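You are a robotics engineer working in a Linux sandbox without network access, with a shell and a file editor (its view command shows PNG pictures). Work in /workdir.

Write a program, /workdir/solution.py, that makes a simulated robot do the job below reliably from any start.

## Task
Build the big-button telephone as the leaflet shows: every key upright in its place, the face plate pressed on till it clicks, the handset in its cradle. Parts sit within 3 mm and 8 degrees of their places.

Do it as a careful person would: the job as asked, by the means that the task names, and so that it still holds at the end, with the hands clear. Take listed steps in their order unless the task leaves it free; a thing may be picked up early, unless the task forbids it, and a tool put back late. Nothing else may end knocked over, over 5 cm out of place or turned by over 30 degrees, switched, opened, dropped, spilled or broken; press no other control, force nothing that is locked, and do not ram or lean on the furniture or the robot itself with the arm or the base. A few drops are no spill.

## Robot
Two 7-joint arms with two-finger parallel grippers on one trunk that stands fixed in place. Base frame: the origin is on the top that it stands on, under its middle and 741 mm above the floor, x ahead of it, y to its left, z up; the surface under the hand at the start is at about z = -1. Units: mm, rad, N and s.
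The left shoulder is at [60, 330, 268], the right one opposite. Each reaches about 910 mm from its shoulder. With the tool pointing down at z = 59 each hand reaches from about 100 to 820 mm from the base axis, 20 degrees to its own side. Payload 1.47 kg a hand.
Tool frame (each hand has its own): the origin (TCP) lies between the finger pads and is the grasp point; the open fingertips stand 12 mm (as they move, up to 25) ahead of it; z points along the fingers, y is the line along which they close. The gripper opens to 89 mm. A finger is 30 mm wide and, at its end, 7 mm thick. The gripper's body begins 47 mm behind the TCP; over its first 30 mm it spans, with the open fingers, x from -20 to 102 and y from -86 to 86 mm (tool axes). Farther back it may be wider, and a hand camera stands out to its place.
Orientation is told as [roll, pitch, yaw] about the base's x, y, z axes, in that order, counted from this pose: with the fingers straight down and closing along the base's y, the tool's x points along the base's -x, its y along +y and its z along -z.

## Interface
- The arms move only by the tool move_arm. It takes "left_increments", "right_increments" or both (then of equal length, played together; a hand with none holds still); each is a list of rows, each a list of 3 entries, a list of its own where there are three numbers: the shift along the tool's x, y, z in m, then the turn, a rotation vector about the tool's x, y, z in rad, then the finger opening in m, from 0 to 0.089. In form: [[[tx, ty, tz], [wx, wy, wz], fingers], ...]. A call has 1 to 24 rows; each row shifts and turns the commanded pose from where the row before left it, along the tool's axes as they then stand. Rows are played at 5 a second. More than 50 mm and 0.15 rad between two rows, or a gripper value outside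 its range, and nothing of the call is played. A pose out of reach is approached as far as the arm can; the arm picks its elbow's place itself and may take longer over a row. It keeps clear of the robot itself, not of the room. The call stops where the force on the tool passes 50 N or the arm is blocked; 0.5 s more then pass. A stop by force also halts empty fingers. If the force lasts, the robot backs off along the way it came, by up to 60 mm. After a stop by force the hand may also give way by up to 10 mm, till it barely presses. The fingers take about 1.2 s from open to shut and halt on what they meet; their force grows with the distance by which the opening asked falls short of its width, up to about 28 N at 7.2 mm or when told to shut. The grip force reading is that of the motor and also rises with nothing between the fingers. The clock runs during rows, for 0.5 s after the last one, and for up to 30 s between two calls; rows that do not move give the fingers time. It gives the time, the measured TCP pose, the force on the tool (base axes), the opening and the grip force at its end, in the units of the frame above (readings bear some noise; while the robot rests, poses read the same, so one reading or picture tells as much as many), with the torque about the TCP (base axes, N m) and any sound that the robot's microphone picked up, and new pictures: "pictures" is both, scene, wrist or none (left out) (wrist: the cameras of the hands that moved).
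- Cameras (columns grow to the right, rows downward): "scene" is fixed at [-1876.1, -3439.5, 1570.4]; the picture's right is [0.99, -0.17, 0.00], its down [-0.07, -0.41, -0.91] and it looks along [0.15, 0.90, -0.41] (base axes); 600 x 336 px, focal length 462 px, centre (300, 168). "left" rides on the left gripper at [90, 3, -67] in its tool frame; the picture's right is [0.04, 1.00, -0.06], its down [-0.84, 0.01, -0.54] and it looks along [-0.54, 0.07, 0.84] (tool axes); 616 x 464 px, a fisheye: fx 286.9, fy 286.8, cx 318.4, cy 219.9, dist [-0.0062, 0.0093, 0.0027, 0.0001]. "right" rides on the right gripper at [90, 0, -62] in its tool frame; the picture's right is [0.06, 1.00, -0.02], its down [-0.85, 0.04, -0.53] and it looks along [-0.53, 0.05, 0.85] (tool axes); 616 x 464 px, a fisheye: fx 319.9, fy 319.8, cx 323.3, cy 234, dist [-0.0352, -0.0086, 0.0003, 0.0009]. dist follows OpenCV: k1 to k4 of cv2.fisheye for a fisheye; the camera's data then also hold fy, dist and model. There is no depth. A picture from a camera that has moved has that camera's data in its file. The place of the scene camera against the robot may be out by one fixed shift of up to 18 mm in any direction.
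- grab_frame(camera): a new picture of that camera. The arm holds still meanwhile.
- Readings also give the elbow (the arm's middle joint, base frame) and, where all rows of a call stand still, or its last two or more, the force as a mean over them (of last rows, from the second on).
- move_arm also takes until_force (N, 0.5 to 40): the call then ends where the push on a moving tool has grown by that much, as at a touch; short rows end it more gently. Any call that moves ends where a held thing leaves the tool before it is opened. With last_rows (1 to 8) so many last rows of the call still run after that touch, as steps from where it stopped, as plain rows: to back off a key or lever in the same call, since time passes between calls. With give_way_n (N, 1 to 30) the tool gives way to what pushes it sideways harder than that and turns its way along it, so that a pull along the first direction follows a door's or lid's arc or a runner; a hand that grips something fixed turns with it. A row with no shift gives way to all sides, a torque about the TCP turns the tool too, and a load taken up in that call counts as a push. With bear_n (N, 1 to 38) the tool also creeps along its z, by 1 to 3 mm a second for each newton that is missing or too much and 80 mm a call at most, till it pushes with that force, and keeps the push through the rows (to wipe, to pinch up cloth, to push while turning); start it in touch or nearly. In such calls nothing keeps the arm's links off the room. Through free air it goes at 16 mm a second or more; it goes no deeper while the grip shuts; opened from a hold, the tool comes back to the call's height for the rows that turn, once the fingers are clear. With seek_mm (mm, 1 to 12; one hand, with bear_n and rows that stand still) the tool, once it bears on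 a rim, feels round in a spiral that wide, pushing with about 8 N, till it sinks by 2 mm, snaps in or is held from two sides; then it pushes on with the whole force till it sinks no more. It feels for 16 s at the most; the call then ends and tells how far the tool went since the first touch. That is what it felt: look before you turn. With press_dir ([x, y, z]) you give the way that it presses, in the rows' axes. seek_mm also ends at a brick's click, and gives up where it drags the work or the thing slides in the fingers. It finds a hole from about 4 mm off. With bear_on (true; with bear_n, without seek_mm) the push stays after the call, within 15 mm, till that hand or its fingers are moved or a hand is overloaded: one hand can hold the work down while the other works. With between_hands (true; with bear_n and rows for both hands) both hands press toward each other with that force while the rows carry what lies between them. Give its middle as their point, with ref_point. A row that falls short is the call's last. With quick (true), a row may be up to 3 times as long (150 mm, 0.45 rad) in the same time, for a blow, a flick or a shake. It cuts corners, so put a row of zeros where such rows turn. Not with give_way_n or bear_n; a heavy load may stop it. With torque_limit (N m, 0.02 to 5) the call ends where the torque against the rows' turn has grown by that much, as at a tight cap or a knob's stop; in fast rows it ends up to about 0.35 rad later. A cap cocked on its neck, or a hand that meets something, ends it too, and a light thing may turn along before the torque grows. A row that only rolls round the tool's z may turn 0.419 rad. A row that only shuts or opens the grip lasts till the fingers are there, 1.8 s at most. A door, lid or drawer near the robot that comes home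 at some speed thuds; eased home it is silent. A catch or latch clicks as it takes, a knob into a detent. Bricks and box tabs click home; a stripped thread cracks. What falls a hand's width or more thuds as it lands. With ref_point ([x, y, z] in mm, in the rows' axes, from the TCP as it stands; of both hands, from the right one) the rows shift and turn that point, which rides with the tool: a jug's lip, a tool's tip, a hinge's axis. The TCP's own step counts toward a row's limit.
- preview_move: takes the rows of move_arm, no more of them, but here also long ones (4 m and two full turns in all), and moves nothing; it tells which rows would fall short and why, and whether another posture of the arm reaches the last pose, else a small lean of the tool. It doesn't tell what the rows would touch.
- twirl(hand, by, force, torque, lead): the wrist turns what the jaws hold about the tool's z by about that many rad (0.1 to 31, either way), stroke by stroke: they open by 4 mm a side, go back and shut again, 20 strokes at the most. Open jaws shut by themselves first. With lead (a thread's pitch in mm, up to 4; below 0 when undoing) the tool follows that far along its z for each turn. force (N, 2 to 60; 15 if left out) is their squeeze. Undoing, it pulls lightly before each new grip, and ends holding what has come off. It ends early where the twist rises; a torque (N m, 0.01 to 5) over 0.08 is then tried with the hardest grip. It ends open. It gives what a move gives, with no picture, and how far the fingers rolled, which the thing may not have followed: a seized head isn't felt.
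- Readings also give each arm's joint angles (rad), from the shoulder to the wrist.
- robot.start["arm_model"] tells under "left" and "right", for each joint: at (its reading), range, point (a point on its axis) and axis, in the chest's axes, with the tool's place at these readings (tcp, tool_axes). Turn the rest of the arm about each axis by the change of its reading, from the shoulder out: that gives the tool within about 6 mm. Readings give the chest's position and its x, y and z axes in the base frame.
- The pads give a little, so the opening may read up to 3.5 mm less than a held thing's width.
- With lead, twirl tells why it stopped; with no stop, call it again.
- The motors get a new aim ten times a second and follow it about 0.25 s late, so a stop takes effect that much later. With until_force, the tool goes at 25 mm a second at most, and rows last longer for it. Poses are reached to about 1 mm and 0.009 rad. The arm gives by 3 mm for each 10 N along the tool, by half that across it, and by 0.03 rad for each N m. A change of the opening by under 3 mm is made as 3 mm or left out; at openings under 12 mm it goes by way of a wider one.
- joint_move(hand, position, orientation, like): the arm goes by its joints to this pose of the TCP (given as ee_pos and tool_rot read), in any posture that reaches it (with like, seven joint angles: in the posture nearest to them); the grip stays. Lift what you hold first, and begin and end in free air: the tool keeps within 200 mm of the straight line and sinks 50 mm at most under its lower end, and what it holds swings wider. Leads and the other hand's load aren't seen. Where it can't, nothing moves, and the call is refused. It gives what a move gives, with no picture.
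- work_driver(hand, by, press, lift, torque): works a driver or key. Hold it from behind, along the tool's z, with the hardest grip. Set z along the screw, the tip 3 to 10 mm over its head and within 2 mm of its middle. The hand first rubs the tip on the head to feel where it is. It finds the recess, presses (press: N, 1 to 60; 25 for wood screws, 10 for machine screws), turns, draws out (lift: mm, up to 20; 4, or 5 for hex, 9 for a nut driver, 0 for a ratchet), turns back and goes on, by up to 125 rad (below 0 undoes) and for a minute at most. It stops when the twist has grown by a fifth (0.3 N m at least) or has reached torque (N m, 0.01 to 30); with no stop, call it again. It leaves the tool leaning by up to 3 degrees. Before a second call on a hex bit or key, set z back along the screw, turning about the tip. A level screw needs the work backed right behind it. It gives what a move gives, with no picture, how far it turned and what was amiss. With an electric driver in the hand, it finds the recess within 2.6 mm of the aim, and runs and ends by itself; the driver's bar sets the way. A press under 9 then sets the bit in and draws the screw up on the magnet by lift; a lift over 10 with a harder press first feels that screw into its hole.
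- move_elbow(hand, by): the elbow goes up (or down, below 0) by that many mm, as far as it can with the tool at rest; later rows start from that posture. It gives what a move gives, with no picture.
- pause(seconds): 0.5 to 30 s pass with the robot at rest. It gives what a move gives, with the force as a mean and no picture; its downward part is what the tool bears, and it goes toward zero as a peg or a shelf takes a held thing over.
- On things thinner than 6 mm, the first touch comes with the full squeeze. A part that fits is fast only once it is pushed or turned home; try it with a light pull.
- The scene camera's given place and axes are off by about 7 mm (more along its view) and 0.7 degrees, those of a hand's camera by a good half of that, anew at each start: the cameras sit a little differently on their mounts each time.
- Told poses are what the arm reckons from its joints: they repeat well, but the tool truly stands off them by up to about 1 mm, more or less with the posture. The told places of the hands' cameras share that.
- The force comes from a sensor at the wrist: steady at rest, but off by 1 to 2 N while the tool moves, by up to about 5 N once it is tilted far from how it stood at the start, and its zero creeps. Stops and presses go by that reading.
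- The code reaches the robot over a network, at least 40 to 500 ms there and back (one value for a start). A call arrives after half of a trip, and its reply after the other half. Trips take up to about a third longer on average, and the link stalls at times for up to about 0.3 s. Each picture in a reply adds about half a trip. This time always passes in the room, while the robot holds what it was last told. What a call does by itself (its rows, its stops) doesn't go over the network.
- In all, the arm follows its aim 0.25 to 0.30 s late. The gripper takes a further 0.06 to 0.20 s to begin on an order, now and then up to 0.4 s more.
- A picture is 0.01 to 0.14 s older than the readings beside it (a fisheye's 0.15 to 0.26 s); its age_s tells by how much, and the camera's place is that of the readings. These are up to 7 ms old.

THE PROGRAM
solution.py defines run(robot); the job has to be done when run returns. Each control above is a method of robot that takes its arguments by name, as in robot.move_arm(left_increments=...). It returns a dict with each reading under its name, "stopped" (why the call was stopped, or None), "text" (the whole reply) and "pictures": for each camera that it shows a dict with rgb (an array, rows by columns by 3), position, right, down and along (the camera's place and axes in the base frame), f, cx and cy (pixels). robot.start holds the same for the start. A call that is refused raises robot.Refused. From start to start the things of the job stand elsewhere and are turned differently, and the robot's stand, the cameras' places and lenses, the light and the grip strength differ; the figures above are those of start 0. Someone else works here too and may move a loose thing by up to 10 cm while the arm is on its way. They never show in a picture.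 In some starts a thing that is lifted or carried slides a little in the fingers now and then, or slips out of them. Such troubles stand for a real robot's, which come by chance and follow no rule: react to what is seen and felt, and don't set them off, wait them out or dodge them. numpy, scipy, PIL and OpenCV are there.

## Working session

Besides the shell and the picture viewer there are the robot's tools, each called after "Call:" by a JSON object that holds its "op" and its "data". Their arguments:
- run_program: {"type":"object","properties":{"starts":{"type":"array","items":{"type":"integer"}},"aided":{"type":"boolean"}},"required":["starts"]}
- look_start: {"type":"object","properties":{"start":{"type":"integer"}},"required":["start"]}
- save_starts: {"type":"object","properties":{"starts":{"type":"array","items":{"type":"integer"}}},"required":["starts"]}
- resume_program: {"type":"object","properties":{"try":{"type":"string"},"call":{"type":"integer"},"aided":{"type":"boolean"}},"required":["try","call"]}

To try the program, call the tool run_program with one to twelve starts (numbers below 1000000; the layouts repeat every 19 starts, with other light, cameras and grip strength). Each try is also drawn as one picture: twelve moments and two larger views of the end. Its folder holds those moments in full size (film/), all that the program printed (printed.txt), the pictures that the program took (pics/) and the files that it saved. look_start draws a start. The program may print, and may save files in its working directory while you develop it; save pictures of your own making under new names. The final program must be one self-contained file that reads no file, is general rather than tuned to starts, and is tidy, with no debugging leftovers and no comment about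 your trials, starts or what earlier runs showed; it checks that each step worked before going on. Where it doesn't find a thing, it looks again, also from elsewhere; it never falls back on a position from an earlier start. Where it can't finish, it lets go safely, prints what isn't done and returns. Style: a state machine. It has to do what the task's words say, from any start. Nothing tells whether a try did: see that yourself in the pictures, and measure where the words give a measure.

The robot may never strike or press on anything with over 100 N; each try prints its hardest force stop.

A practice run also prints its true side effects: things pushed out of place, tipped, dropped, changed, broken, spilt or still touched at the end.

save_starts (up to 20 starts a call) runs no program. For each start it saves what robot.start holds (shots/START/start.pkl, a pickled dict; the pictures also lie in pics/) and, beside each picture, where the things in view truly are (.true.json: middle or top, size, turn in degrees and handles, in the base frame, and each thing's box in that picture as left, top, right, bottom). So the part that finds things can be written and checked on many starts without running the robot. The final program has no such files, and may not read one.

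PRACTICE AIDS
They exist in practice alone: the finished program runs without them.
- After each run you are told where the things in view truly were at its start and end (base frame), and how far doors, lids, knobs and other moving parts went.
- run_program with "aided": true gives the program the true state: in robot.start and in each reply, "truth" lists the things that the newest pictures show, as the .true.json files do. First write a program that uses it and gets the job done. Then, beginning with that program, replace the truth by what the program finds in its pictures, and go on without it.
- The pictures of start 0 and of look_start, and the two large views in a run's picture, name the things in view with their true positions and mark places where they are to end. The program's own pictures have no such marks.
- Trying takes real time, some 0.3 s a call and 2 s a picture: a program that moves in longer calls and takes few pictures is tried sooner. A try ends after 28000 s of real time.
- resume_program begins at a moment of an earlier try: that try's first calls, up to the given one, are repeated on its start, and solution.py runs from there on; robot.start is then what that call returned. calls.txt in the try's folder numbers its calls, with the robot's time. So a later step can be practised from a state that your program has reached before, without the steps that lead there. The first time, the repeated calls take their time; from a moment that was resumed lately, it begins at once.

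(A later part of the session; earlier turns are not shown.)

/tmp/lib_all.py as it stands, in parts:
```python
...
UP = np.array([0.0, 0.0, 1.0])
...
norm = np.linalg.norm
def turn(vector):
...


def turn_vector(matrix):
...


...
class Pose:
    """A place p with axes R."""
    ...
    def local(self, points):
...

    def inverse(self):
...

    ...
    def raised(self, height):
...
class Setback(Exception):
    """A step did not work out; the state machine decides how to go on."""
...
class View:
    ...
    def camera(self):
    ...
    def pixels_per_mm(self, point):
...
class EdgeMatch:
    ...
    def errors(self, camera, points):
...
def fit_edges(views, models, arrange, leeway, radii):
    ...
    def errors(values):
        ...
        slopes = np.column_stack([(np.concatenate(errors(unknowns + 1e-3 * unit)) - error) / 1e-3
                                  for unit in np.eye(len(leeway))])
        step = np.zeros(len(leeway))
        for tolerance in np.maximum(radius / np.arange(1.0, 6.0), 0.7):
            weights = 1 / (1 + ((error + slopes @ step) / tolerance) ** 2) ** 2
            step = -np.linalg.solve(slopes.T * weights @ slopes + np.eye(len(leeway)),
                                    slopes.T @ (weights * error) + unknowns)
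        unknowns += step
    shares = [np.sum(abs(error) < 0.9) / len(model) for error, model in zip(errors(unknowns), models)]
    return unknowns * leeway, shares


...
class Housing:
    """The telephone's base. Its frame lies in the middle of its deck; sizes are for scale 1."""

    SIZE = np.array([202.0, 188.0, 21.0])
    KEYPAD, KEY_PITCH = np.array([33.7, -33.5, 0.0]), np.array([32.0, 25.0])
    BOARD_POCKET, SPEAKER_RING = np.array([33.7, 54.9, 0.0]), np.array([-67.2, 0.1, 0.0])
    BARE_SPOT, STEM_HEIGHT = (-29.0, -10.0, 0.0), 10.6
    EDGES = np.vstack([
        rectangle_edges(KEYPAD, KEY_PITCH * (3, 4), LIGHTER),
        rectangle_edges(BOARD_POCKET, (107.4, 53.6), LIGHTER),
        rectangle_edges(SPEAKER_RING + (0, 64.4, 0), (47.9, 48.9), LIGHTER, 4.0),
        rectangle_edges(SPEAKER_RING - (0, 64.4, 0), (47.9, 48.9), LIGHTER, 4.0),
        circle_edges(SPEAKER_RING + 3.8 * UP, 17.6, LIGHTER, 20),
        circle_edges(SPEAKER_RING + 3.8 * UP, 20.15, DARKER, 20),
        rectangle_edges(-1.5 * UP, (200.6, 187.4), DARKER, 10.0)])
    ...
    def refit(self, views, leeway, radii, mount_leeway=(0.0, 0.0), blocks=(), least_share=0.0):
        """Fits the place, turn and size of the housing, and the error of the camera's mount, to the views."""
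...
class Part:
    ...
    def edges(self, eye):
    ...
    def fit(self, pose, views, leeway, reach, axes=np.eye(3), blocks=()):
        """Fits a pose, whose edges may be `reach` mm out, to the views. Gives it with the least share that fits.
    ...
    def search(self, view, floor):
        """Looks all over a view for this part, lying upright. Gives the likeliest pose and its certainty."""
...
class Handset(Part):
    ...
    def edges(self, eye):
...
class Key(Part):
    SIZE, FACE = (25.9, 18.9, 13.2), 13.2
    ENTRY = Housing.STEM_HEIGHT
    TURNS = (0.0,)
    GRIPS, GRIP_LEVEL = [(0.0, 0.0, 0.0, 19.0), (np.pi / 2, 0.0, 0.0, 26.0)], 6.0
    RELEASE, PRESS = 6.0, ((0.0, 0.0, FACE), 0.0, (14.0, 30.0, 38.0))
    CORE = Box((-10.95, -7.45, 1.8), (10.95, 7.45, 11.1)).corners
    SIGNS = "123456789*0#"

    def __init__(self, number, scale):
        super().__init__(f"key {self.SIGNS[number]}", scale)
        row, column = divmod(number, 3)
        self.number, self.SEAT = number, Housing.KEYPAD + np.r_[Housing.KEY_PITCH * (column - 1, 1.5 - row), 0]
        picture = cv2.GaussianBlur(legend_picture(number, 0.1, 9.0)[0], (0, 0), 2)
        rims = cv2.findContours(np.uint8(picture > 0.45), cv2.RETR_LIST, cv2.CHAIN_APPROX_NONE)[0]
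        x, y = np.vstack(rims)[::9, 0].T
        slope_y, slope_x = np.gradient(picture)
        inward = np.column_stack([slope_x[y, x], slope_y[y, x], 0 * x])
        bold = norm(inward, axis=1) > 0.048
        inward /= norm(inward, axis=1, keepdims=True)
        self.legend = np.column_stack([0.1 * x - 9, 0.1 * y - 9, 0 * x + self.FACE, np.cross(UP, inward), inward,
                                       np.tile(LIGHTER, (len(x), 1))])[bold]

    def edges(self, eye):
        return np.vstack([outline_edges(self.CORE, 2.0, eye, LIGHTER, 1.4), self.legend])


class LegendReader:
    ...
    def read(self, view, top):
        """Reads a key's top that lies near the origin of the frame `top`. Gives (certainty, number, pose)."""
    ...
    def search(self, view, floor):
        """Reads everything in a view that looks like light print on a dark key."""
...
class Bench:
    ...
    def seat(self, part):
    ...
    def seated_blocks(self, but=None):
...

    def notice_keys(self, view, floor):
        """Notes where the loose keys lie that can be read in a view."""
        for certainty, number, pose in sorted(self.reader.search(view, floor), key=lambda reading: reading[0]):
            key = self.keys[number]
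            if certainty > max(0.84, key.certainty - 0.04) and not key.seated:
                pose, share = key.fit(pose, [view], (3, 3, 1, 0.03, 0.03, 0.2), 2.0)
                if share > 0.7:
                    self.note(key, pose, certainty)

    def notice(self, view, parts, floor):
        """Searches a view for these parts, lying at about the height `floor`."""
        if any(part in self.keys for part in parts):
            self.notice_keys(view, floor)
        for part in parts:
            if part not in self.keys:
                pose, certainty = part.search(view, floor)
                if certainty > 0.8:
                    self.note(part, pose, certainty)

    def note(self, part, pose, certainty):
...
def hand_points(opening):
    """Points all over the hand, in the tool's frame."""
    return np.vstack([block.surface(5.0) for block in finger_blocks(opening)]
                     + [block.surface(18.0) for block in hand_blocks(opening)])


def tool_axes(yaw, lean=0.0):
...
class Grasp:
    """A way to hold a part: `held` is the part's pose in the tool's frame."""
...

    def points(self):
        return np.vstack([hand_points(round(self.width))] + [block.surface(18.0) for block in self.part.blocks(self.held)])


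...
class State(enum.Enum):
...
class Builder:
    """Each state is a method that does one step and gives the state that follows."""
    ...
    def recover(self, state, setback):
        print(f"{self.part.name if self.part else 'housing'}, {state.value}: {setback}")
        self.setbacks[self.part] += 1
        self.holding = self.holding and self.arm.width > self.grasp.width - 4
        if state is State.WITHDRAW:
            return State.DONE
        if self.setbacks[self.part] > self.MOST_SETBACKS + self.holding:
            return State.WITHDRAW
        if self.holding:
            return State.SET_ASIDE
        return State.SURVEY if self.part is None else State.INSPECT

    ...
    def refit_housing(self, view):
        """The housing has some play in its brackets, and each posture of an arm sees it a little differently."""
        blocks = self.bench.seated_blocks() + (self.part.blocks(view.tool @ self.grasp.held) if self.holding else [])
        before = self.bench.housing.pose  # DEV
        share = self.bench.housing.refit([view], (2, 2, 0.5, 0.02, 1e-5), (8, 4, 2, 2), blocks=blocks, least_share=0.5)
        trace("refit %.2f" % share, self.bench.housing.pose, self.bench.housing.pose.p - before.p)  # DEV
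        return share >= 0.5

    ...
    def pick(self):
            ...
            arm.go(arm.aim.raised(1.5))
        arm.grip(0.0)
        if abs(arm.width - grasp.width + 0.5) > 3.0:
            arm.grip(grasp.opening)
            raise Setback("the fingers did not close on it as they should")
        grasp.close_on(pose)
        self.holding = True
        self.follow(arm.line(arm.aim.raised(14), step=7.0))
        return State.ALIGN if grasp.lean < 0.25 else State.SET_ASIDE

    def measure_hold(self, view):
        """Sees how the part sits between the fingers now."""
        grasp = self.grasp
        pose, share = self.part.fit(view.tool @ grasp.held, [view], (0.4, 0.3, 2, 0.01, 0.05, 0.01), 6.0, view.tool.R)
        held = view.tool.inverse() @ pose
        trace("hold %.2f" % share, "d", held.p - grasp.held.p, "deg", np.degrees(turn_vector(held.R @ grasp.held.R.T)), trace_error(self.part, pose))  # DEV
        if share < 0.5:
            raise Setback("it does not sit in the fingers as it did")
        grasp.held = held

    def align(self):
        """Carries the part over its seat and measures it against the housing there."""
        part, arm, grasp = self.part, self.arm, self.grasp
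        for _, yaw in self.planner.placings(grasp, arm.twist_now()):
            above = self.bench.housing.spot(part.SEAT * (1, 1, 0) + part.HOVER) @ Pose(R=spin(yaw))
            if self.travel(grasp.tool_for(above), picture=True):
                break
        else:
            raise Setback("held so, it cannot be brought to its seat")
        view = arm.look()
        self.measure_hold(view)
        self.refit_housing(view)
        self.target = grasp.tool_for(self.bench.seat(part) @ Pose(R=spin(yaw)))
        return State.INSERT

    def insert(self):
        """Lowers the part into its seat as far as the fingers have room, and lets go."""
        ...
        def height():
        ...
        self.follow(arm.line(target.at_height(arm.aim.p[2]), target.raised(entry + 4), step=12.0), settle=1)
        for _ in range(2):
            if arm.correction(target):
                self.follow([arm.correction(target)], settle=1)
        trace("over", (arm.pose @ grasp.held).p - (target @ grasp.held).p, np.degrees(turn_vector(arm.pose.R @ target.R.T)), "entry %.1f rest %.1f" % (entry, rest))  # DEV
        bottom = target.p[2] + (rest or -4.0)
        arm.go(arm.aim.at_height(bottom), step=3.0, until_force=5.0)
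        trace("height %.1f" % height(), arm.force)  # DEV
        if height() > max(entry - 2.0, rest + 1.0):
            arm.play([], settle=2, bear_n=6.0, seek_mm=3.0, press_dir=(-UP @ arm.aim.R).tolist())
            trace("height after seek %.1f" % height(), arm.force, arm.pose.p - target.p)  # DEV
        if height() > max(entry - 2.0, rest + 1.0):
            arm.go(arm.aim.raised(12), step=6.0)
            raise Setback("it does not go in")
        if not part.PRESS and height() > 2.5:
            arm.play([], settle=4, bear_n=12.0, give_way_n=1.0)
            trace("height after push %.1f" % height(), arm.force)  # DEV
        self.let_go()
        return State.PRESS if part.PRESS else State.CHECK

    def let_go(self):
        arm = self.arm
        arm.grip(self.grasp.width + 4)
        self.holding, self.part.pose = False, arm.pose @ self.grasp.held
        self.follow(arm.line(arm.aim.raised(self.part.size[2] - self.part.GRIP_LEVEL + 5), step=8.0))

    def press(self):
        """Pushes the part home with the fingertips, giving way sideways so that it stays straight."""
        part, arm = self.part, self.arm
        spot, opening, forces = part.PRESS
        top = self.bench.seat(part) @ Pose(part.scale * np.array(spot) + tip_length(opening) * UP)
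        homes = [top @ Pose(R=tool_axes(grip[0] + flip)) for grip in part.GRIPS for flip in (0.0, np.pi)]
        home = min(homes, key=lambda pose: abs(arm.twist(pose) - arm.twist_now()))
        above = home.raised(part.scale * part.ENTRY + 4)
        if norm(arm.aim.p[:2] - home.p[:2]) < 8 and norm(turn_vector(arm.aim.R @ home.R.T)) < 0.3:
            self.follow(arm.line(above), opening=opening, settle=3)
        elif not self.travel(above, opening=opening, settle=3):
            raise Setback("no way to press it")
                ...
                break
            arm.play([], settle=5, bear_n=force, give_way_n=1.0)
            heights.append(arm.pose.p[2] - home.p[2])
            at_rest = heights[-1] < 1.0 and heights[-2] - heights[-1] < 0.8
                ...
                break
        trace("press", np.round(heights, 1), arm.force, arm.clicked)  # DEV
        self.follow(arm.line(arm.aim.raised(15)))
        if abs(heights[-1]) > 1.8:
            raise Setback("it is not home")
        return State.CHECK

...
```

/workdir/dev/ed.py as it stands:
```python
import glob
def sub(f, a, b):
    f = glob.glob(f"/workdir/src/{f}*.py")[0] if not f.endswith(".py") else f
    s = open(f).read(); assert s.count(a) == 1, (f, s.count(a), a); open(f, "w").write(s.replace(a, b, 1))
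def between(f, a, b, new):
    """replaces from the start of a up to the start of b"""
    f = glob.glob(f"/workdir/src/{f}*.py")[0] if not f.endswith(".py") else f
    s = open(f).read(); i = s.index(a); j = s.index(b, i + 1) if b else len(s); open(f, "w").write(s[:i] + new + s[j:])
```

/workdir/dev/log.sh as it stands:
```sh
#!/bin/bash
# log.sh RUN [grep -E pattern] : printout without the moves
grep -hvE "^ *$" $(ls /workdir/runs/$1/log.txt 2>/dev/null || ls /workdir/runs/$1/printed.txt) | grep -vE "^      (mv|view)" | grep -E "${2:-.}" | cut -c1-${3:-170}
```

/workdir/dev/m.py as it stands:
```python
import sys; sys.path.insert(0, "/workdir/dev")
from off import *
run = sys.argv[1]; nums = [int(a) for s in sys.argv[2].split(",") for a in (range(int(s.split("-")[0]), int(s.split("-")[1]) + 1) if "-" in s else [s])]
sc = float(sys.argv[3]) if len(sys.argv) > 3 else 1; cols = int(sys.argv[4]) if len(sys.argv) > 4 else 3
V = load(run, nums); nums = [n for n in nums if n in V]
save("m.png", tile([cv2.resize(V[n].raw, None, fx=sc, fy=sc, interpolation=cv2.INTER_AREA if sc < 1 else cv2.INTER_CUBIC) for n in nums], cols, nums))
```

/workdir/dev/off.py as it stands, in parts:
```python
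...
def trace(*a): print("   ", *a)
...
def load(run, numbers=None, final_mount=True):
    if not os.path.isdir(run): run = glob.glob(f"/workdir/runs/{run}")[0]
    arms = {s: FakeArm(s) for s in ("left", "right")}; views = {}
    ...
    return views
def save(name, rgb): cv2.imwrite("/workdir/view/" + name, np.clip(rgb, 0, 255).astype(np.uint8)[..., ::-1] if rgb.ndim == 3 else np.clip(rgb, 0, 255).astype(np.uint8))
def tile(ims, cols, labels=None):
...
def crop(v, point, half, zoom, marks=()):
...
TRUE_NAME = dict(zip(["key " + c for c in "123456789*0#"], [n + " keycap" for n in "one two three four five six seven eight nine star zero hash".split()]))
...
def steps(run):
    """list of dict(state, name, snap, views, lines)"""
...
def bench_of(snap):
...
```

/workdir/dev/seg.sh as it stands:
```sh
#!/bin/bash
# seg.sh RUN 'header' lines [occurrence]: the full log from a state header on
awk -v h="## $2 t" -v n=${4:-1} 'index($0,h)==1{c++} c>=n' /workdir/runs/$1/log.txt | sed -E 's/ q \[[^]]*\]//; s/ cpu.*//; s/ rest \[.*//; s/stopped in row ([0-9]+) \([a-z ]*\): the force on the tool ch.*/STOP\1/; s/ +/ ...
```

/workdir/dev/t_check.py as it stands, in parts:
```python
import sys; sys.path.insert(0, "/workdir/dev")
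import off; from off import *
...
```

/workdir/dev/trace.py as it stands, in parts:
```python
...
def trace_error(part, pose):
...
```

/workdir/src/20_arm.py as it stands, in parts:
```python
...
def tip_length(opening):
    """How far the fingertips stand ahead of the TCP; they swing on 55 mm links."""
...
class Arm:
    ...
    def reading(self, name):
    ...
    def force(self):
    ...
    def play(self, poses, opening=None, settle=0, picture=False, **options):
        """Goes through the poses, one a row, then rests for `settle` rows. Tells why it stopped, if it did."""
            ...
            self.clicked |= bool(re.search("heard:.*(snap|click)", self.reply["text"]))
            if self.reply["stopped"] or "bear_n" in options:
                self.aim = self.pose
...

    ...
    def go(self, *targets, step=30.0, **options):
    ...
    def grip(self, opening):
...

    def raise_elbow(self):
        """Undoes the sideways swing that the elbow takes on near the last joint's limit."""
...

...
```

```bash
cd /workdir && dev/log.sh 012_start5 "## align|hold|over|height|press|refit" | grep -A7 -E "align (key [#0*9]|speaker|display)" | grep -v "^## press" | cut -c1-150; python3 dev/m.py 012_start5 78-81 1 2
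```

```text
## align speaker t133.9 cpu 16 real 170
    hold 0.78 d [ 0.03  0.07 -0.18] deg [ 0.06 -0.08  0.  ] TRUE-est [-0.6 -0.3 -0.3] yaw -21 tilt 0
    refit 0.99 (330.7, 106.5, 20.5) yaw -89.3 tilt 0.0 [ 0.61  0.24 -0.84]
    over [ 0.13 -0.25  8.21] [-0.04 -0.05  0.1 ] entry 3.9 rest 0.0
    height 0.7 [0.  0.3 0.5]
    press [0.4 0.4] [ 0.2 -1.2  6.5] False
    refit 0.99 (330.6, 106.6, 20.9) yaw -89.3 tilt 0.0 [-0.04  0.07  0.41]
## align display t181.0 cpu 19 real 227
    hold 0.74 d [ 0.34 -0.42 -0.53] deg [-0.13  1.47  0.14] TRUE-est [1.  0.3 0.6] yaw 0 tilt 3
    refit 0.96 (329.8, 106.1, 21.2) yaw -89.7 tilt 0.0 [-0.79 -0.5   0.3 ]
    over [-0.   -0.57 13.29] [ 0.09 -0.3  -0.1 ] entry 8.6 rest 0.0
    height -0.0 [-0.3 -0.2  0.3]
    press [0.3 0.1] [-0.5  1.3 11.2] False
    refit 0.99 (329.8, 106.3, 21.1) yaw -89.7 tilt 0.0 [ 0.01  0.2  -0.08]
--
## align key 9 t671.1 cpu 28 real 832
    hold 0.98 d [ 0.37 -0.07  2.69] deg [-0.08  0.43  0.08] TRUE-est [0.4 0.2 0.1] yaw -0 tilt 2
    refit 1.00 (330.6, 105.3, 21.3) yaw -89.7 tilt 0.0 [-0.35 -0.36  0.38]
    over [ 0.04 -0.3  14.41] [0.2  0.25 0.06] entry 10.9 rest 6.0
    height 7.1 [ 0.2  0.  -0.6]
    press [6.8 1.2 0.9] [-0.9 -2.4 31. ] False
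    refit 1.00 (330.6, 105.4, 21.3) yaw -89.7 tilt 0.0 [-0.    0.09 -0.04]
## align key * t708.0 cpu 29 real 876
    hold 0.94 d [-0.05 -0.22 -0.08] deg [-0.09 -0.73  0.08] TRUE-est [-0.5 -0.8 -0.9] yaw -0 tilt 0
    refit 0.97 (330.8, 105.7, 21.5) yaw -89.7 tilt 0.0 [0.19 0.3  0.2 ]
    over [-0.3   0.07 13.99] [ 0.14 -0.02 -0.17] entry 10.9 rest 6.0
    height 9.9 [ 0.2 -0.8  0.2]
    height after seek 6.3 [-0.5 -0.7  0.1] [ 0.99 -0.6   6.29]
    press [5.4 3.  0.8 0.6] [ 0.5 -1.  37.7] False
--
## align key 0 t763.0 cpu 29 real 946
    hold 0.79 d [0.31 0.31 0.11] deg [-0.06  1.02  0.02] TRUE-est [-1.  -0.9  0.5] yaw -0 tilt 0
    refit 0.87 (330.9, 105.5, 21.0) yaw -89.3 tilt 0.0 [ 0.21  0.02 -0.48]
    over [-0.04 -0.54 14.59] [-0.06 -0.13 -0.1 ] entry 10.9 rest 7.5
    height 8.8 [ 0.3 -0.1  0. ]
    press [7.5 3.5 1.1 1. ] [-0.2 -1.1 38.2] False
    refit 0.89 (330.8, 105.7, 20.8) yaw -89.3 tilt 0.0 [-0.02  0.15 -0.18]
## align key # t808.5 cpu 30 real 1003
    hold 0.97 d [-0.23  0.45 -0.48] deg [-0.06 -0.39  0.07] TRUE-est [ 0.   0.4 -1.1] yaw 0 tilt 1
    refit 0.86 (330.3, 105.5, 21.5) yaw -89.4 tilt 0.0 [-0.49 -0.24  0.69]
    over [ 0.41 -0.33 14.65] [0.1  0.06 0.27] entry 10.9 rest 8.5
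    height 9.8 [-1.6  0.7  3.5]
    height after seek 5.7 [-0.5 -0.5  0.9] [-2.86  2.31  5.75]
    press [4.7 0.8 0.5] [-3.5  2.3 35.4] False
```

View /workdir/view/m.png

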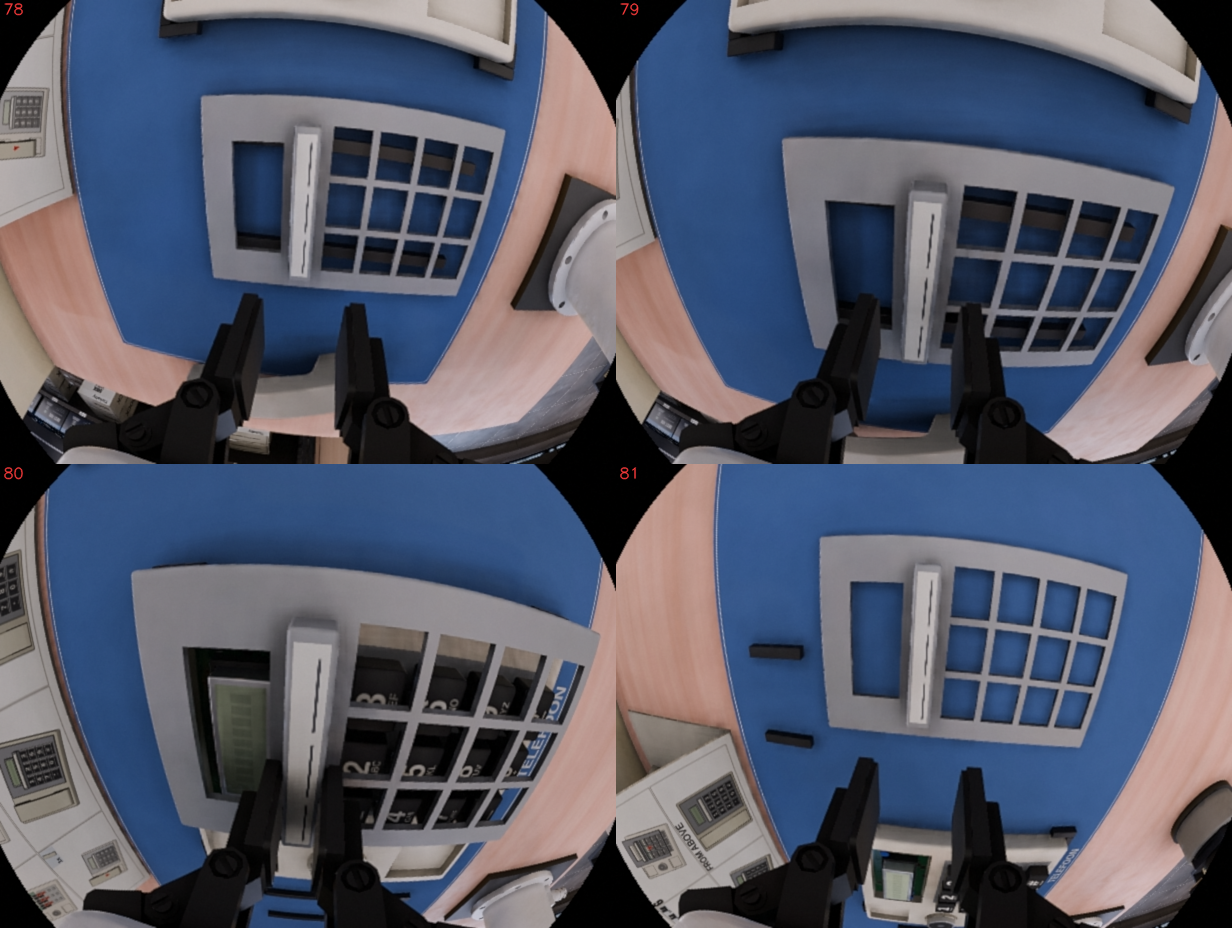

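```bash
cd /workdir && cat > dev/moves.py <<'EOF'
"""moves.py RUNGLOB : true displacements of things that were not being handled"""
import sys; sys.path.insert(0, "/workdir/dev")
from off import *
for d in sorted(glob.glob("/workdir/runs/" + sys.argv[1])):
    run = os.path.basename(d); S = steps(run); where = {n: st for st in S for n in st["views"]}; last = {}; handled = {}
    for f in sorted(glob.glob(d + "/w*.pkl")):
        n = int(f[-7:-4]); T = pickle.load(open(f, "rb"))["truth"]; st = where.get(n, dict(state="survey", name=""))
        if st["state"] == "align": handled[TRUE_NAME[st["name"]]] = 1
        for k, t in T.items():
            if "centre" not in t: continue
            if k in last and norm(np.subtract(t["centre"], last[k]["centre"])) > 2.5 and k not in handled:
                print(run, "view", n, st["state"], st["name"], "|", k, last[k]["centre"], last[k].get("yaw"), "->", t["centre"], t.get("yaw"), t.get("tilt"))
            last[k] = t
EOF
python3 dev/moves.py '012*'; for r in "012_start5 key 4" "012_start18 key \*" "012_start2 key 3" "012_start2 key 9"; do set -- $r; dev/log.sh $1 "note $2 $3|^$2 $3"; done
cat > dev/t_depth.py <<'EOF'
import sys; sys.path.insert(0, "/workdir/dev")
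from off import *
for d in sorted(glob.glob("/workdir/runs/" + sys.argv[1])):
    out = []
    for st in steps(os.path.basename(d)):
        if st["state"] == "insert" and st["name"].startswith("key"):
            H = Pose(*st["snap"]["grasp"][0]); w = st["snap"]["grasp"][1]; L = "\n".join(st["lines"])
            out.append("%s:%.1f/%s/%s" % (st["name"][-1], H.p[2] - tip_length(w), re.findall(r"rest (\S+)", L)[0], ">".join(re.findall(r"height (?:after \w+ )?(\S+)", L))))
    print(os.path.basename(d), " ".join(out))
EOF
python3 dev/t_depth.py '012*'
```

```text
012_start18 view 18 pick display | display module [438.0, -245.0, 14.0] -127.0 -> [368.0, -290.0, 14.0] -127.0 0
012_start2 view 31 pick key 1 | folded yellow t-shirt [413.0, -216.0, -284.0] -103.0 -> [413.0, -211.0, -263.0] -103.0 0
012_start2 view 70 inspect key * | folded yellow t-shirt [413.0, -211.0, -263.0] -103.0 -> [413.0, -216.0, -284.0] -103.0 0
012_start2 view 71 pick key * | folded yellow t-shirt [413.0, -216.0, -284.0] -103.0 -> [413.0, -211.0, -263.0] -103.0 0
012_start5 view 83 inspect face plate | folded yellow t-shirt [344.0, -145.0, -265.0] -91.0 -> [347.0, -149.0, -306.0] -92.0 0
    note key 4 (51.7, -204.9, -0.9) yaw -72.2 tilt 1.4 0.96
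key 4, inspect: not where it was
    note key 4 (49.2, -206.7, -1.2) yaw -73.0 tilt 0.9 0.96
    note key 4 (47.3, -202.3, -2.8) yaw -75.4 tilt 1.1 0.94
    note key * (396.1, 162.6, 5.7) yaw 133.3 tilt 0.4 0.88
key *, inspect: not where it was
    note key * (395.7, 162.1, 6.1) yaw 132.6 tilt 1.5 0.96
    note key * (395.2, 161.9, 5.9) yaw 132.0 tilt 0.5 0.97
    note key 3 (462.2, 136.7, 1.3) yaw 104.4 tilt 0.6 0.93
key 3, inspect: not where it was
    note key 3 (462.0, 135.3, -0.3) yaw 104.8 tilt 0.9 0.98
    note key 3 (461.7, 135.3, -0.2) yaw 104.6 tilt 0.9 0.96
    note key 9 (156.3, 23.1, 0.6) yaw -148.8 tilt 0.7 0.95
key 9, inspect: not where it was
    note key 9 (151.7, 25.5, -1.7) yaw -149.0 tilt 2.0 0.95
    note key 9 (151.5, 26.5, -3.7) yaw -148.1 tilt 1.4 0.91
012_start18 1:7.5/6.0/9.4>1.5 2:6.2/6.0/9.0>2.7 3:6.2/6.0/7.1 4:5.7/7.5/8.5 5:5.1/8.2/8.9 6:5.7/7.5/8.6>6.0 7:8.0/6.0/7.6 8:5.2/8.0/8.6 9:7.1/6.2/7.9 *:8.3/6.0/7.6 0:4.8/8.2/8.9 #:6.0/7.2/7.6
012_start2 1:6.9/6.0/8.0 2:6.1/7.8/9.1>4.9 3:8.1/6.8/8.9 4:5.1/8.8/9.6 5:6.3/7.8/9.0>5.9 6:7.1/6.8/8.0 7:5.2/6.0/7.7 8:5.9/8.0/9.3>5.8 9:6.3/7.5/8.7 *:6.2/6.0/8.5 0:5.7/8.2/9.4>6.6 #:6.6/7.2/9.0>7.0
012_start5 1:7.7/6.0/10.3>4.1 2:7.1/6.0/9.2>3.5 3:6.0/7.8/8.8 4:6.8/7.0/8.1 5:8.1/6.0/8.7 6:6.7/7.0/9.0>6.8 7:5.6/6.0/8.2 8:6.4/7.5/8.5 9:12.0/6.0/7.1 *:6.3/6.0/9.9>6.3 0:6.2/7.5/8.8 #:5.3/8.5/9.8>5.7
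```

```bash
cd /workdir && cat > dev/t_miss.py <<'EOF'
import sys; sys.path.insert(0, "/workdir/dev")
from off import *
ims = []; labels = []
for d in sorted(glob.glob("/workdir/runs/" + sys.argv[1])):
    run = os.path.basename(d)
    for st in steps(run):
        if st["views"] and re.search(sys.argv[2], "\n".join(st["lines"])):
            n = st["views"][-1]; v = load(run, [n])[n]; B, p = bench_of(st["snap"]); P = p.pose
            if st["snap"]["holding"]: P = v.tool @ Pose(*st["snap"]["grasp"][0])
            half = max(50, p.size.max() * .7 * v.pixels_per_mm(P.p))
            ims.append(crop(v, P.p, half, 150 / half, [P(p.scale * p.edges(P.local(v.camera.p))[::4, :3])])); labels.append(f"{run[4:]} {n} {p.name}")
            if p in B.keys:
                c, k, Q = B.reader.read(v, Pose(P(p.scale * p.FACE * UP)))
                print(labels[-1], "direct read %.2f" % c, Key.SIGNS[k], "fit %.2f" % p.fit(Q, [v], (3, 3, 1, 0.03, 0.03, 0.2), 2.0)[1], "search", [(round(c, 2), Key.SIGNS[k]) for c, k, Q in B.reader.search(v, P.p[2]) if norm(Q.p - P.p) < 15])
save("m.png", tile(ims, 4, labels))
EOF
python3 dev/t_miss.py '012*' "key.*not where"; dev/seg.sh 012_start5 "pick key 9" 12
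```

```text
start18 63 key * direct read 0.94 * fit 0.70 search [(0.92, '*'), (0.51, '1'), (0.3, '4')]
start2 38 key 3 direct read 0.93 3 fit 0.66 search [(0.93, '3'), (0.57, '5'), (0.58, '#')]
start2 64 key 9 direct read 0.89 9 fit 0.66 search [(0.91, '9')]
start5 38 key 4 direct read 0.91 4 fit 0.65 search [(0.95, '4')]
## pick key 9 t660.2
 mv r t664.0 n5 [62.5 84.7 52. ] rot [ 1.4 -9.9 -157.7] e [-1. 0.9 0.8] F [-0.2 0. 0. ] w 36.0 0.1 
 view 63
 free 0.98 (59.4, 80.7, -7.2) yaw -158.1 tilt 0.6
 pick 0.98 (59.3, 80.8, -7.3) yaw -158.1 tilt 0.0 lean 0.18 open 36 TRUE-est [ 0.7 0.2 -1.5] yaw 0 tilt 0
 mv r t666.5 n1 [60.9 82.5 52.1] rot [ 0.1 -10.6 -158.1] e [-0. 1.1 0.7] F [ 0. -0.2 -0.4] w 36.0 0.0 
 mv r t668.4 n4 [61.1 82. 26.6] rot [ 0.2 -10.6 -158.2] e [0.2 0.6 0.7] F [0.3 0.1 0.1] w 36.0 0.1 {'until_force': 5.0} 
 mv r t669.9 n1 [61.1 82.2 26.9] rot [ 0.1 -10.6 -158.2] e [0.2 0.8 1. ] F [0.3 0.1 0. ] w 19.6 28.3 
 mv r t671.1 n2 [60.7 81.5 40.8] rot [ 0.1 -10.6 -158.2] e [-0.2 0.1 0.9] F [ 0.2 -0.1 -0.4] w 20.0 0.3 
## align key 9 t671.1
 mv r t675.1 n15 [283.8 39.2 78. ] rot [ -0.3 -10.7 -89.5] e [-0.6 -0.4 0.2] F [ 0.2 -0.2 0.1] w 19.6 28.1 
 view 64
```

View /workdir/view/m.png

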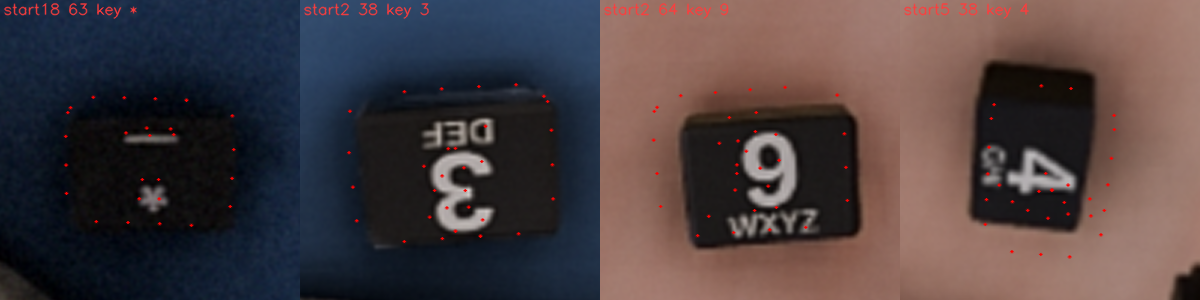

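```bash
cd /workdir && PYTHONPATH=dev python3 - <<'EOF'
from ed import *
sub("30", '''    shares = [np.sum(abs(error) < 0.9) / len(model) for error, model in zip(errors(unknowns), models)]
''', '''    shares = [np.sum(abs(error) < max(0.9, 0.4 * view.pixels_per_mm(pose.p))) / len(model)
              for view, error, model in zip(views, errors(unknowns), models)]
''')
sub("20", '''    def raise_elbow(self):''', '''    def bear(self, force):
        """Pushes straight down with this force, giving way sideways."""
        self.play([], settle=5, bear_n=force, give_way_n=1.0, press_dir=(-UP @ self.aim.R).tolist())

    def ease(self):
        """Takes the load off the way it was put on; the arm would spring sideways otherwise."""
        self.bear(1.0)

    def seek(self):
        self.play([], settle=2, bear_n=6.0, seek_mm=3.0, press_dir=(-UP @ self.aim.R).tolist())

    def raise_elbow(self):''')
between("50", "    def notice_keys(self", "    def notice(self", '''    def notice_keys(self, view, floor):
        """Notes where the loose keys lie that can be read in a view."""
        for certainty, number, pose in sorted(self.reader.search(view, floor), key=lambda reading: reading[0]):
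            key = self.keys[number]
            if certainty > max(0.84, key.certainty - 0.04) and not key.seated:
                pose, share = key.fit(pose, [view], (4, 4, 4, 0.03, 0.03, 0.2), 2.5)
                if share > (0.7 if certainty < 0.9 else 0.55):
                    self.note(key, pose, certainty)

''')
between("70", "    def measure_hold(self):", "    def align(self):", '''    def measure_hold(self, view):
        """Sees how the part sits between the fingers now; it may have slid or swung there."""
        grasp, best = self.grasp, (None, 0.0)
        for held in grasp.slides():
            pose, share = self.part.fit(view.tool @ held, [view], (0.6, 0.3, 2, 0.01, 0.05, 0.01), 6.0, view.tool.R)
            if share > best[1] + 0.05:
                best = view.tool.inverse() @ pose, share
            if share > 0.8:
                break
        held, share = best
        trace("hold %.2f" % share, "d", held.p - grasp.held.p, "deg", np.degrees(turn_vector(held.R @ grasp.held.R.T)), trace_error(self.part, view.tool @ held)) if held else None  # DEV
        if share < 0.55:
            raise Setback("it does not sit in the fingers as it did")
        grasp.held = held

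''')
sub("60", '''    def points(self):''', '''    def slides(self):
        """Poses that the part may have taken between the fingers, the likeliest first."""
        pads = Pose((tip_length(self.width) - 4) * UP)
        length = abs(self.held.R[0]) @ self.part.size
        shifts = [x for x in (0, 10, -10, 20, -20, 30, -30) if abs(x) < 5 + length / 3]
        for pitch, z, x in itertools.product((0.0, 0.17, -0.17, 0.35, -0.35), (0, 8), shifts):
            yield pads @ Pose((x, 0, z), turn((0.0, pitch, 0.0))) @ pads.inverse() @ self.held

    def points(self):''')
sub("70", '''        self.measure_hold(view)
        self.refit_housing(view)
''', '''        self.measure_hold(view)
        if grasp.lean > grasp.MOST_LEAN:
            return State.SET_ASIDE
        self.refit_housing(view)
''')
sub("70", "grasp.lean < 0.25", "grasp.lean < grasp.MOST_LEAN")
sub("60", '''the tool's frame."""

    def __init__(self, arm, part''', '''the tool's frame."""

    MOST_LEAN = 0.25

    def __init__(self, arm, part''')
between("70", '''        if height() > max(entry - 2.0, rest + 1.0):
            arm.play([], settle=2, bear_n=6.0''', "        self.let_go()\n        return State.PRESS if", '''        if height() > max(rest + 1.0, 2.5):
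            arm.bear(6.0)
            trace("height after push %.1f" % height(), arm.force, arm.pose.p - target.p)  # DEV
            if height() > entry - 2.0:
                arm.seek()
                trace("height after seek %.1f" % height(), arm.force, arm.pose.p - target.p)  # DEV
            if arm.force[2] > 2.5:
                arm.ease()
            if height() > max(entry - 2.0, rest + 1.0):
                arm.go(arm.aim.raised(12), step=6.0)
                raise Setback("it does not go in")
''')
sub("70", "        arm.grip(self.grasp.width + 4)\n", "        arm.play([], opening=self.grasp.width + 3, settle=4, give_way_n=1.5)\n")
sub("20", '''"bear_n" in options:''', '''"bear_n" in options or "give_way_n" in options:''')
sub("70", "            arm.play([], settle=5, bear_n=force, give_way_n=1.0)\n", "            arm.bear(force)\n")
sub("70", '''arm.force, arm.clicked)  # DEV
''', '''arm.force, arm.clicked)  # DEV
        if len(heights) > 1:
            arm.ease()
''')
sub("70", '''        if self.holding:
            return State.SET_ASIDE
''', '''        if self.holding:
            return State.ALIGN if state is State.INSERT and self.setbacks[self.part] % 2 else State.SET_ASIDE
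''')
sub("45", "(np.pi / 2, 0.0, 0.0, 26.0)], 6.0", "(np.pi / 2, 0.0, 0.0, 26.0)], 6.4")
sub("45", "(column - 1, 1.5 - row), 0]", "(column - 1, 1.5 - row), 0.5]")
sub("45", "ENTRY = Housing.STEM_HEIGHT", "ENTRY = 10.0")
sub("45", "RELEASE, PRESS = 6.0,", "RELEASE, PRESS = 5.5,")
sub("40", "    BARE_SPOT, STEM_HEIGHT = (-29.0, -10.0, 0.0), 10.6", "    BARE_SPOT = (-29.0, -10.0, 0.0)")
EOF
cat > dev/t_chk.py <<'EOF'
import sys; sys.path.insert(0, "/workdir/dev")
import off; from off import *
off.trace = lambda *a: None
for d in sorted(glob.glob("/workdir/runs/" + sys.argv[1])):
    run = os.path.basename(d); V = load(run); S = steps(run); out = []; holds = []
    for st in S:
        if not st["views"]: continue
        B, p = bench_of(st["snap"]); v = V[st["views"][0]]
        if st["state"] == "align":
            b = Builder.__new__(Builder); b.part = p; H = Pose(*st["snap"]["grasp"][0]); b.grasp = Grasp(v.arm, p, H, *st["snap"]["grasp"][1:])
            off.trace_error = lambda *a: ""; off.trace = lambda *a: holds.append("%s:%s%s" % (p.name[-1] if p in B.keys else p.name[:4], a[0][6:], a[2].round(1) if norm(a[2]) > 1.5 else ""))
            try: b.measure_hold(v)
            except Setback: pass
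            off.trace = lambda *a: None
        if st["state"] == "check":
            p.seated = True
            B.housing.refit([v], (2, 2, 0.5, 0.02, 1e-5), (8, 4, 2, 2), blocks=B.seated_blocks(), least_share=0.5); seat = B.seat(p)
            P, sh = p.fit(seat, [v], (0.7, 0.7, 0.7, 0.01, 0.01, 0.05), 3.0, blocks=B.seated_blocks(p)); D = seat.inverse() @ P
            s = "%s:%.2f/%.1f" % (p.name[-1] if p in B.keys else p.name[:4], sh, norm(D(p.size * (0, 0, .5)) - p.size * (0, 0, .5)))
            if p in B.keys:
                c, k, Q = B.reader.read(v, seat.raised(p.size[2])); s += "/%.2f%s" % (c, "" if k == p.number else "WRONG")
            out.append(s)
    print(run, "hold", " ".join(holds)); print("   check", " ".join(out))
EOF
python3 dev/t_chk.py '012*'
```

```text
012_start18 hold circ:.84 spea:.86 disp:.84 1:.89[ 0.1 -0.3  1.5] 2:.99 3:.96 4:.94 5:.79 6:.98 7:.00 8:.92 9:.95 *:.97 0:.99 #:.97 face:.74 hand:.82
   check circ:0.47/0.4 spea:0.88/0.4 disp:0.98/0.9 1:0.98/1.0/0.94 2:0.79/1.1/0.95 3:0.78/1.2/0.94 4:0.89/0.9/0.94 5:0.77/1.0/0.97 6:0.90/0.4/0.95 7:0.87/0.5/0.96 8:0.86/0.7/0.95 9:0.79/0.7/0.97 *:1.00/0.9/0.96 0:0.92/0.8/0.95 #:0.92/0.9/0.96 face:0.77/0.6 hand:0.88/1.8
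012_start2 hold circ:.81 spea:.82 disp:.80 1:.95 2:.92 3:.97 4:.97 5:.88 6:.98 7:.91 8:.98 9:.83 *:.98 0:.92 #:.96 face:.77 hand:.87
   check circ:0.67/0.8 spea:0.81/0.4 disp:0.97/0.9 1:0.91/0.8/0.96 2:0.84/0.9/0.95 3:0.81/0.9/0.93 4:0.89/0.6/0.98 5:0.75/0.5/0.97 6:0.74/0.9/0.94 7:0.97/0.9/0.96 8:0.90/0.8/0.96 9:0.76/0.8/0.96 *:1.00/1.1/0.97 0:0.81/1.0/0.96 #:0.81/1.0/0.95 face:0.84/1.4 hand:0.96/1.3
012_start5 hold circ:.90 spea:.78 disp:.77 1:.99 2:.99 3:.94 4:.93 5:.95[ 0.5 -0.   2.6] 6:.00 7:.95 8:.83 9:.99[ 0.4 -0.1  2.7] *:.94 0:.79 #:.97 face:.52[2.1 0.2 0.5] face:.70 hand:.94
   check circ:0.72/0.7 spea:0.80/0.4 disp:0.99/1.3 1:0.93/0.7/0.98 2:0.91/0.6/0.92 3:0.90/1.0/0.96 4:0.86/1.2/0.98 5:0.89/0.9/0.95 6:0.93/0.6/0.93 7:0.95/1.0/0.97 8:0.80/1.1/0.96 9:0.92/0.5/0.94 *:0.99/0.9/0.96 0:0.75/1.1/0.97 #:0.81/0.6/0.95 face:0.89/0.3 hand:0.77/1.6Traceback (most recent call last):
  File "<stdin>", line 28, in <module>
  File "/workdir/dev/ed.py", line 8, in between
    s = open(f).read(); i = s.index(a); j = s.index(b, i + 1) if b else len(s); open(f, "w").write(s[:i] + new + s[j:])
                            ~~~~~~~^^^
ValueError: substring not found
```

```bash
cd /workdir && PYTHONPATH=dev python3 - <<'EOF'
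from ed import *
between("70", "    def measure_hold(self, view):", "    def align(self):", '''    def measure_hold(self, view):
        """Sees how the part sits between the fingers now; it may have slid or swung there."""
        grasp, best = self.grasp, (None, 0.0)
        for held in grasp.slides():
            pose, share = self.part.fit(view.tool @ held, [view], (0.6, 0.3, 2, 0.01, 0.05, 0.01), 6.0, view.tool.R)
            if share > best[1] + 0.05:
                best = view.tool.inverse() @ pose, share
            if share > 0.8:
                break
        held, share = best
        trace("hold %.2f" % share, "d", held.p - grasp.held.p, "deg", np.degrees(turn_vector(held.R @ grasp.held.R.T)), trace_error(self.part, view.tool @ held)) if held else None  # DEV
        if share < 0.55:
            raise Setback("it does not sit in the fingers as it did")
        grasp.held = held

''')
sub("60", '''    def points(self):''', '''    def slides(self):
        """Poses that the part may have taken between the fingers, the likeliest first."""
        pads = Pose((tip_length(self.width) - 4) * UP)
        length = abs(self.held.R[0]) @ self.part.size
        shifts = [x for x in (0, 10, -10, 20, -20, 30, -30) if abs(x) < 5 + length / 3]
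        for pitch, z, x in itertools.product((0.0, 0.17, -0.17, 0.35, -0.35), (0, 8), shifts):
            yield pads @ Pose((x, 0, z), turn((0.0, pitch, 0.0))) @ pads.inverse() @ self.held

    def points(self):''')
sub("70", '''        self.measure_hold(view)
        self.refit_housing(view)
''', '''        self.measure_hold(view)
        if grasp.lean > grasp.MOST_LEAN:
            return State.SET_ASIDE
        self.refit_housing(view)
''')
sub("70", "grasp.lean < 0.25", "grasp.lean < grasp.MOST_LEAN")
sub("60", '''the tool's frame."""

    def __init__(self, arm, part''', '''the tool's frame."""

    MOST_LEAN = 0.25

    def __init__(self, arm, part''')
between("70", '''        if height() > max(entry - 2.0, rest + 1.0):
            arm.play([], settle=2, bear_n=6.0''', "        self.let_go()\n        return State.PRESS if", '''        if height() > max(rest + 1.0, 2.5):
            arm.bear(6.0)
            trace("height after push %.1f" % height(), arm.force, arm.pose.p - target.p)  # DEV
            if height() > entry - 2.0:
                arm.seek()
                trace("height after seek %.1f" % height(), arm.force, arm.pose.p - target.p)  # DEV
            if arm.force[2] > 2.5:
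                arm.ease()
            if height() > max(entry - 2.0, rest + 1.0):
                arm.go(arm.aim.raised(12), step=6.0)
                raise Setback("it does not go in")
''')
sub("70", "        arm.grip(self.grasp.width + 4)\n", "        arm.play([], opening=self.grasp.width + 3, settle=4, give_way_n=1.5)\n")
sub("20", '''"bear_n" in options:''', '''"bear_n" in options or "give_way_n" in options:''')
sub("70", "            arm.play([], settle=5, bear_n=force, give_way_n=1.0)\n", "            arm.bear(force)\n")
sub("70", '''arm.force, arm.clicked)  # DEV
''', '''arm.force, arm.clicked)  # DEV
        if len(heights) > 1:
            arm.ease()
''')
sub("70", '''        if self.holding:
            return State.SET_ASIDE
''', '''        if self.holding:
            return State.ALIGN if state is State.INSERT and self.setbacks[self.part] % 2 else State.SET_ASIDE
''')
sub("45", "(np.pi / 2, 0.0, 0.0, 26.0)], 6.0", "(np.pi / 2, 0.0, 0.0, 26.0)], 6.4")
sub("45", "(column - 1, 1.5 - row), 0]", "(column - 1, 1.5 - row), 0.5]")
sub("45", "ENTRY = Housing.STEM_HEIGHT", "ENTRY = 10.0")
sub("45", "RELEASE, PRESS = 6.0,", "RELEASE, PRESS = 5.5,")
sub("40", "    BARE_SPOT, STEM_HEIGHT = (-29.0, -10.0, 0.0), 10.6", "    BARE_SPOT = (-29.0, -10.0, 0.0)")
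EOF
time python3 dev/t_chk.py '012*' | grep hold
```

```text
012_start18 hold circ:.83 spea:.86 disp:.84 1:.89 2:.99 3:.96 4:.94 5:.79 6:.98 7:.00 8:.92 9:.95 *:.97 0:.99 #:.97 face:.76 hand:.82
012_start2 hold circ:.86 spea:.82 disp:.79 1:.95 2:.92 3:.97 4:.94 5:.88 6:.98 7:.92 8:.98 9:.83 *:.97 0:.92 #:.98 face:.77 hand:.87
012_start5 hold circ:.91 spea:.78 disp:.77 1:.99 2:.99 3:.94 4:.90 5:.97[ 0.7 -0.1  2.3] 6:.99 7:.95 8:.83 9:.99[ 0.6 -0.1  2.4] *:.94 0:.79 #:.97 face:.81[18.3 -0.1  0.2] face:.71 hand:.93
real	0m21.614s
user	0m24.562s
sys	0m0.715s
```

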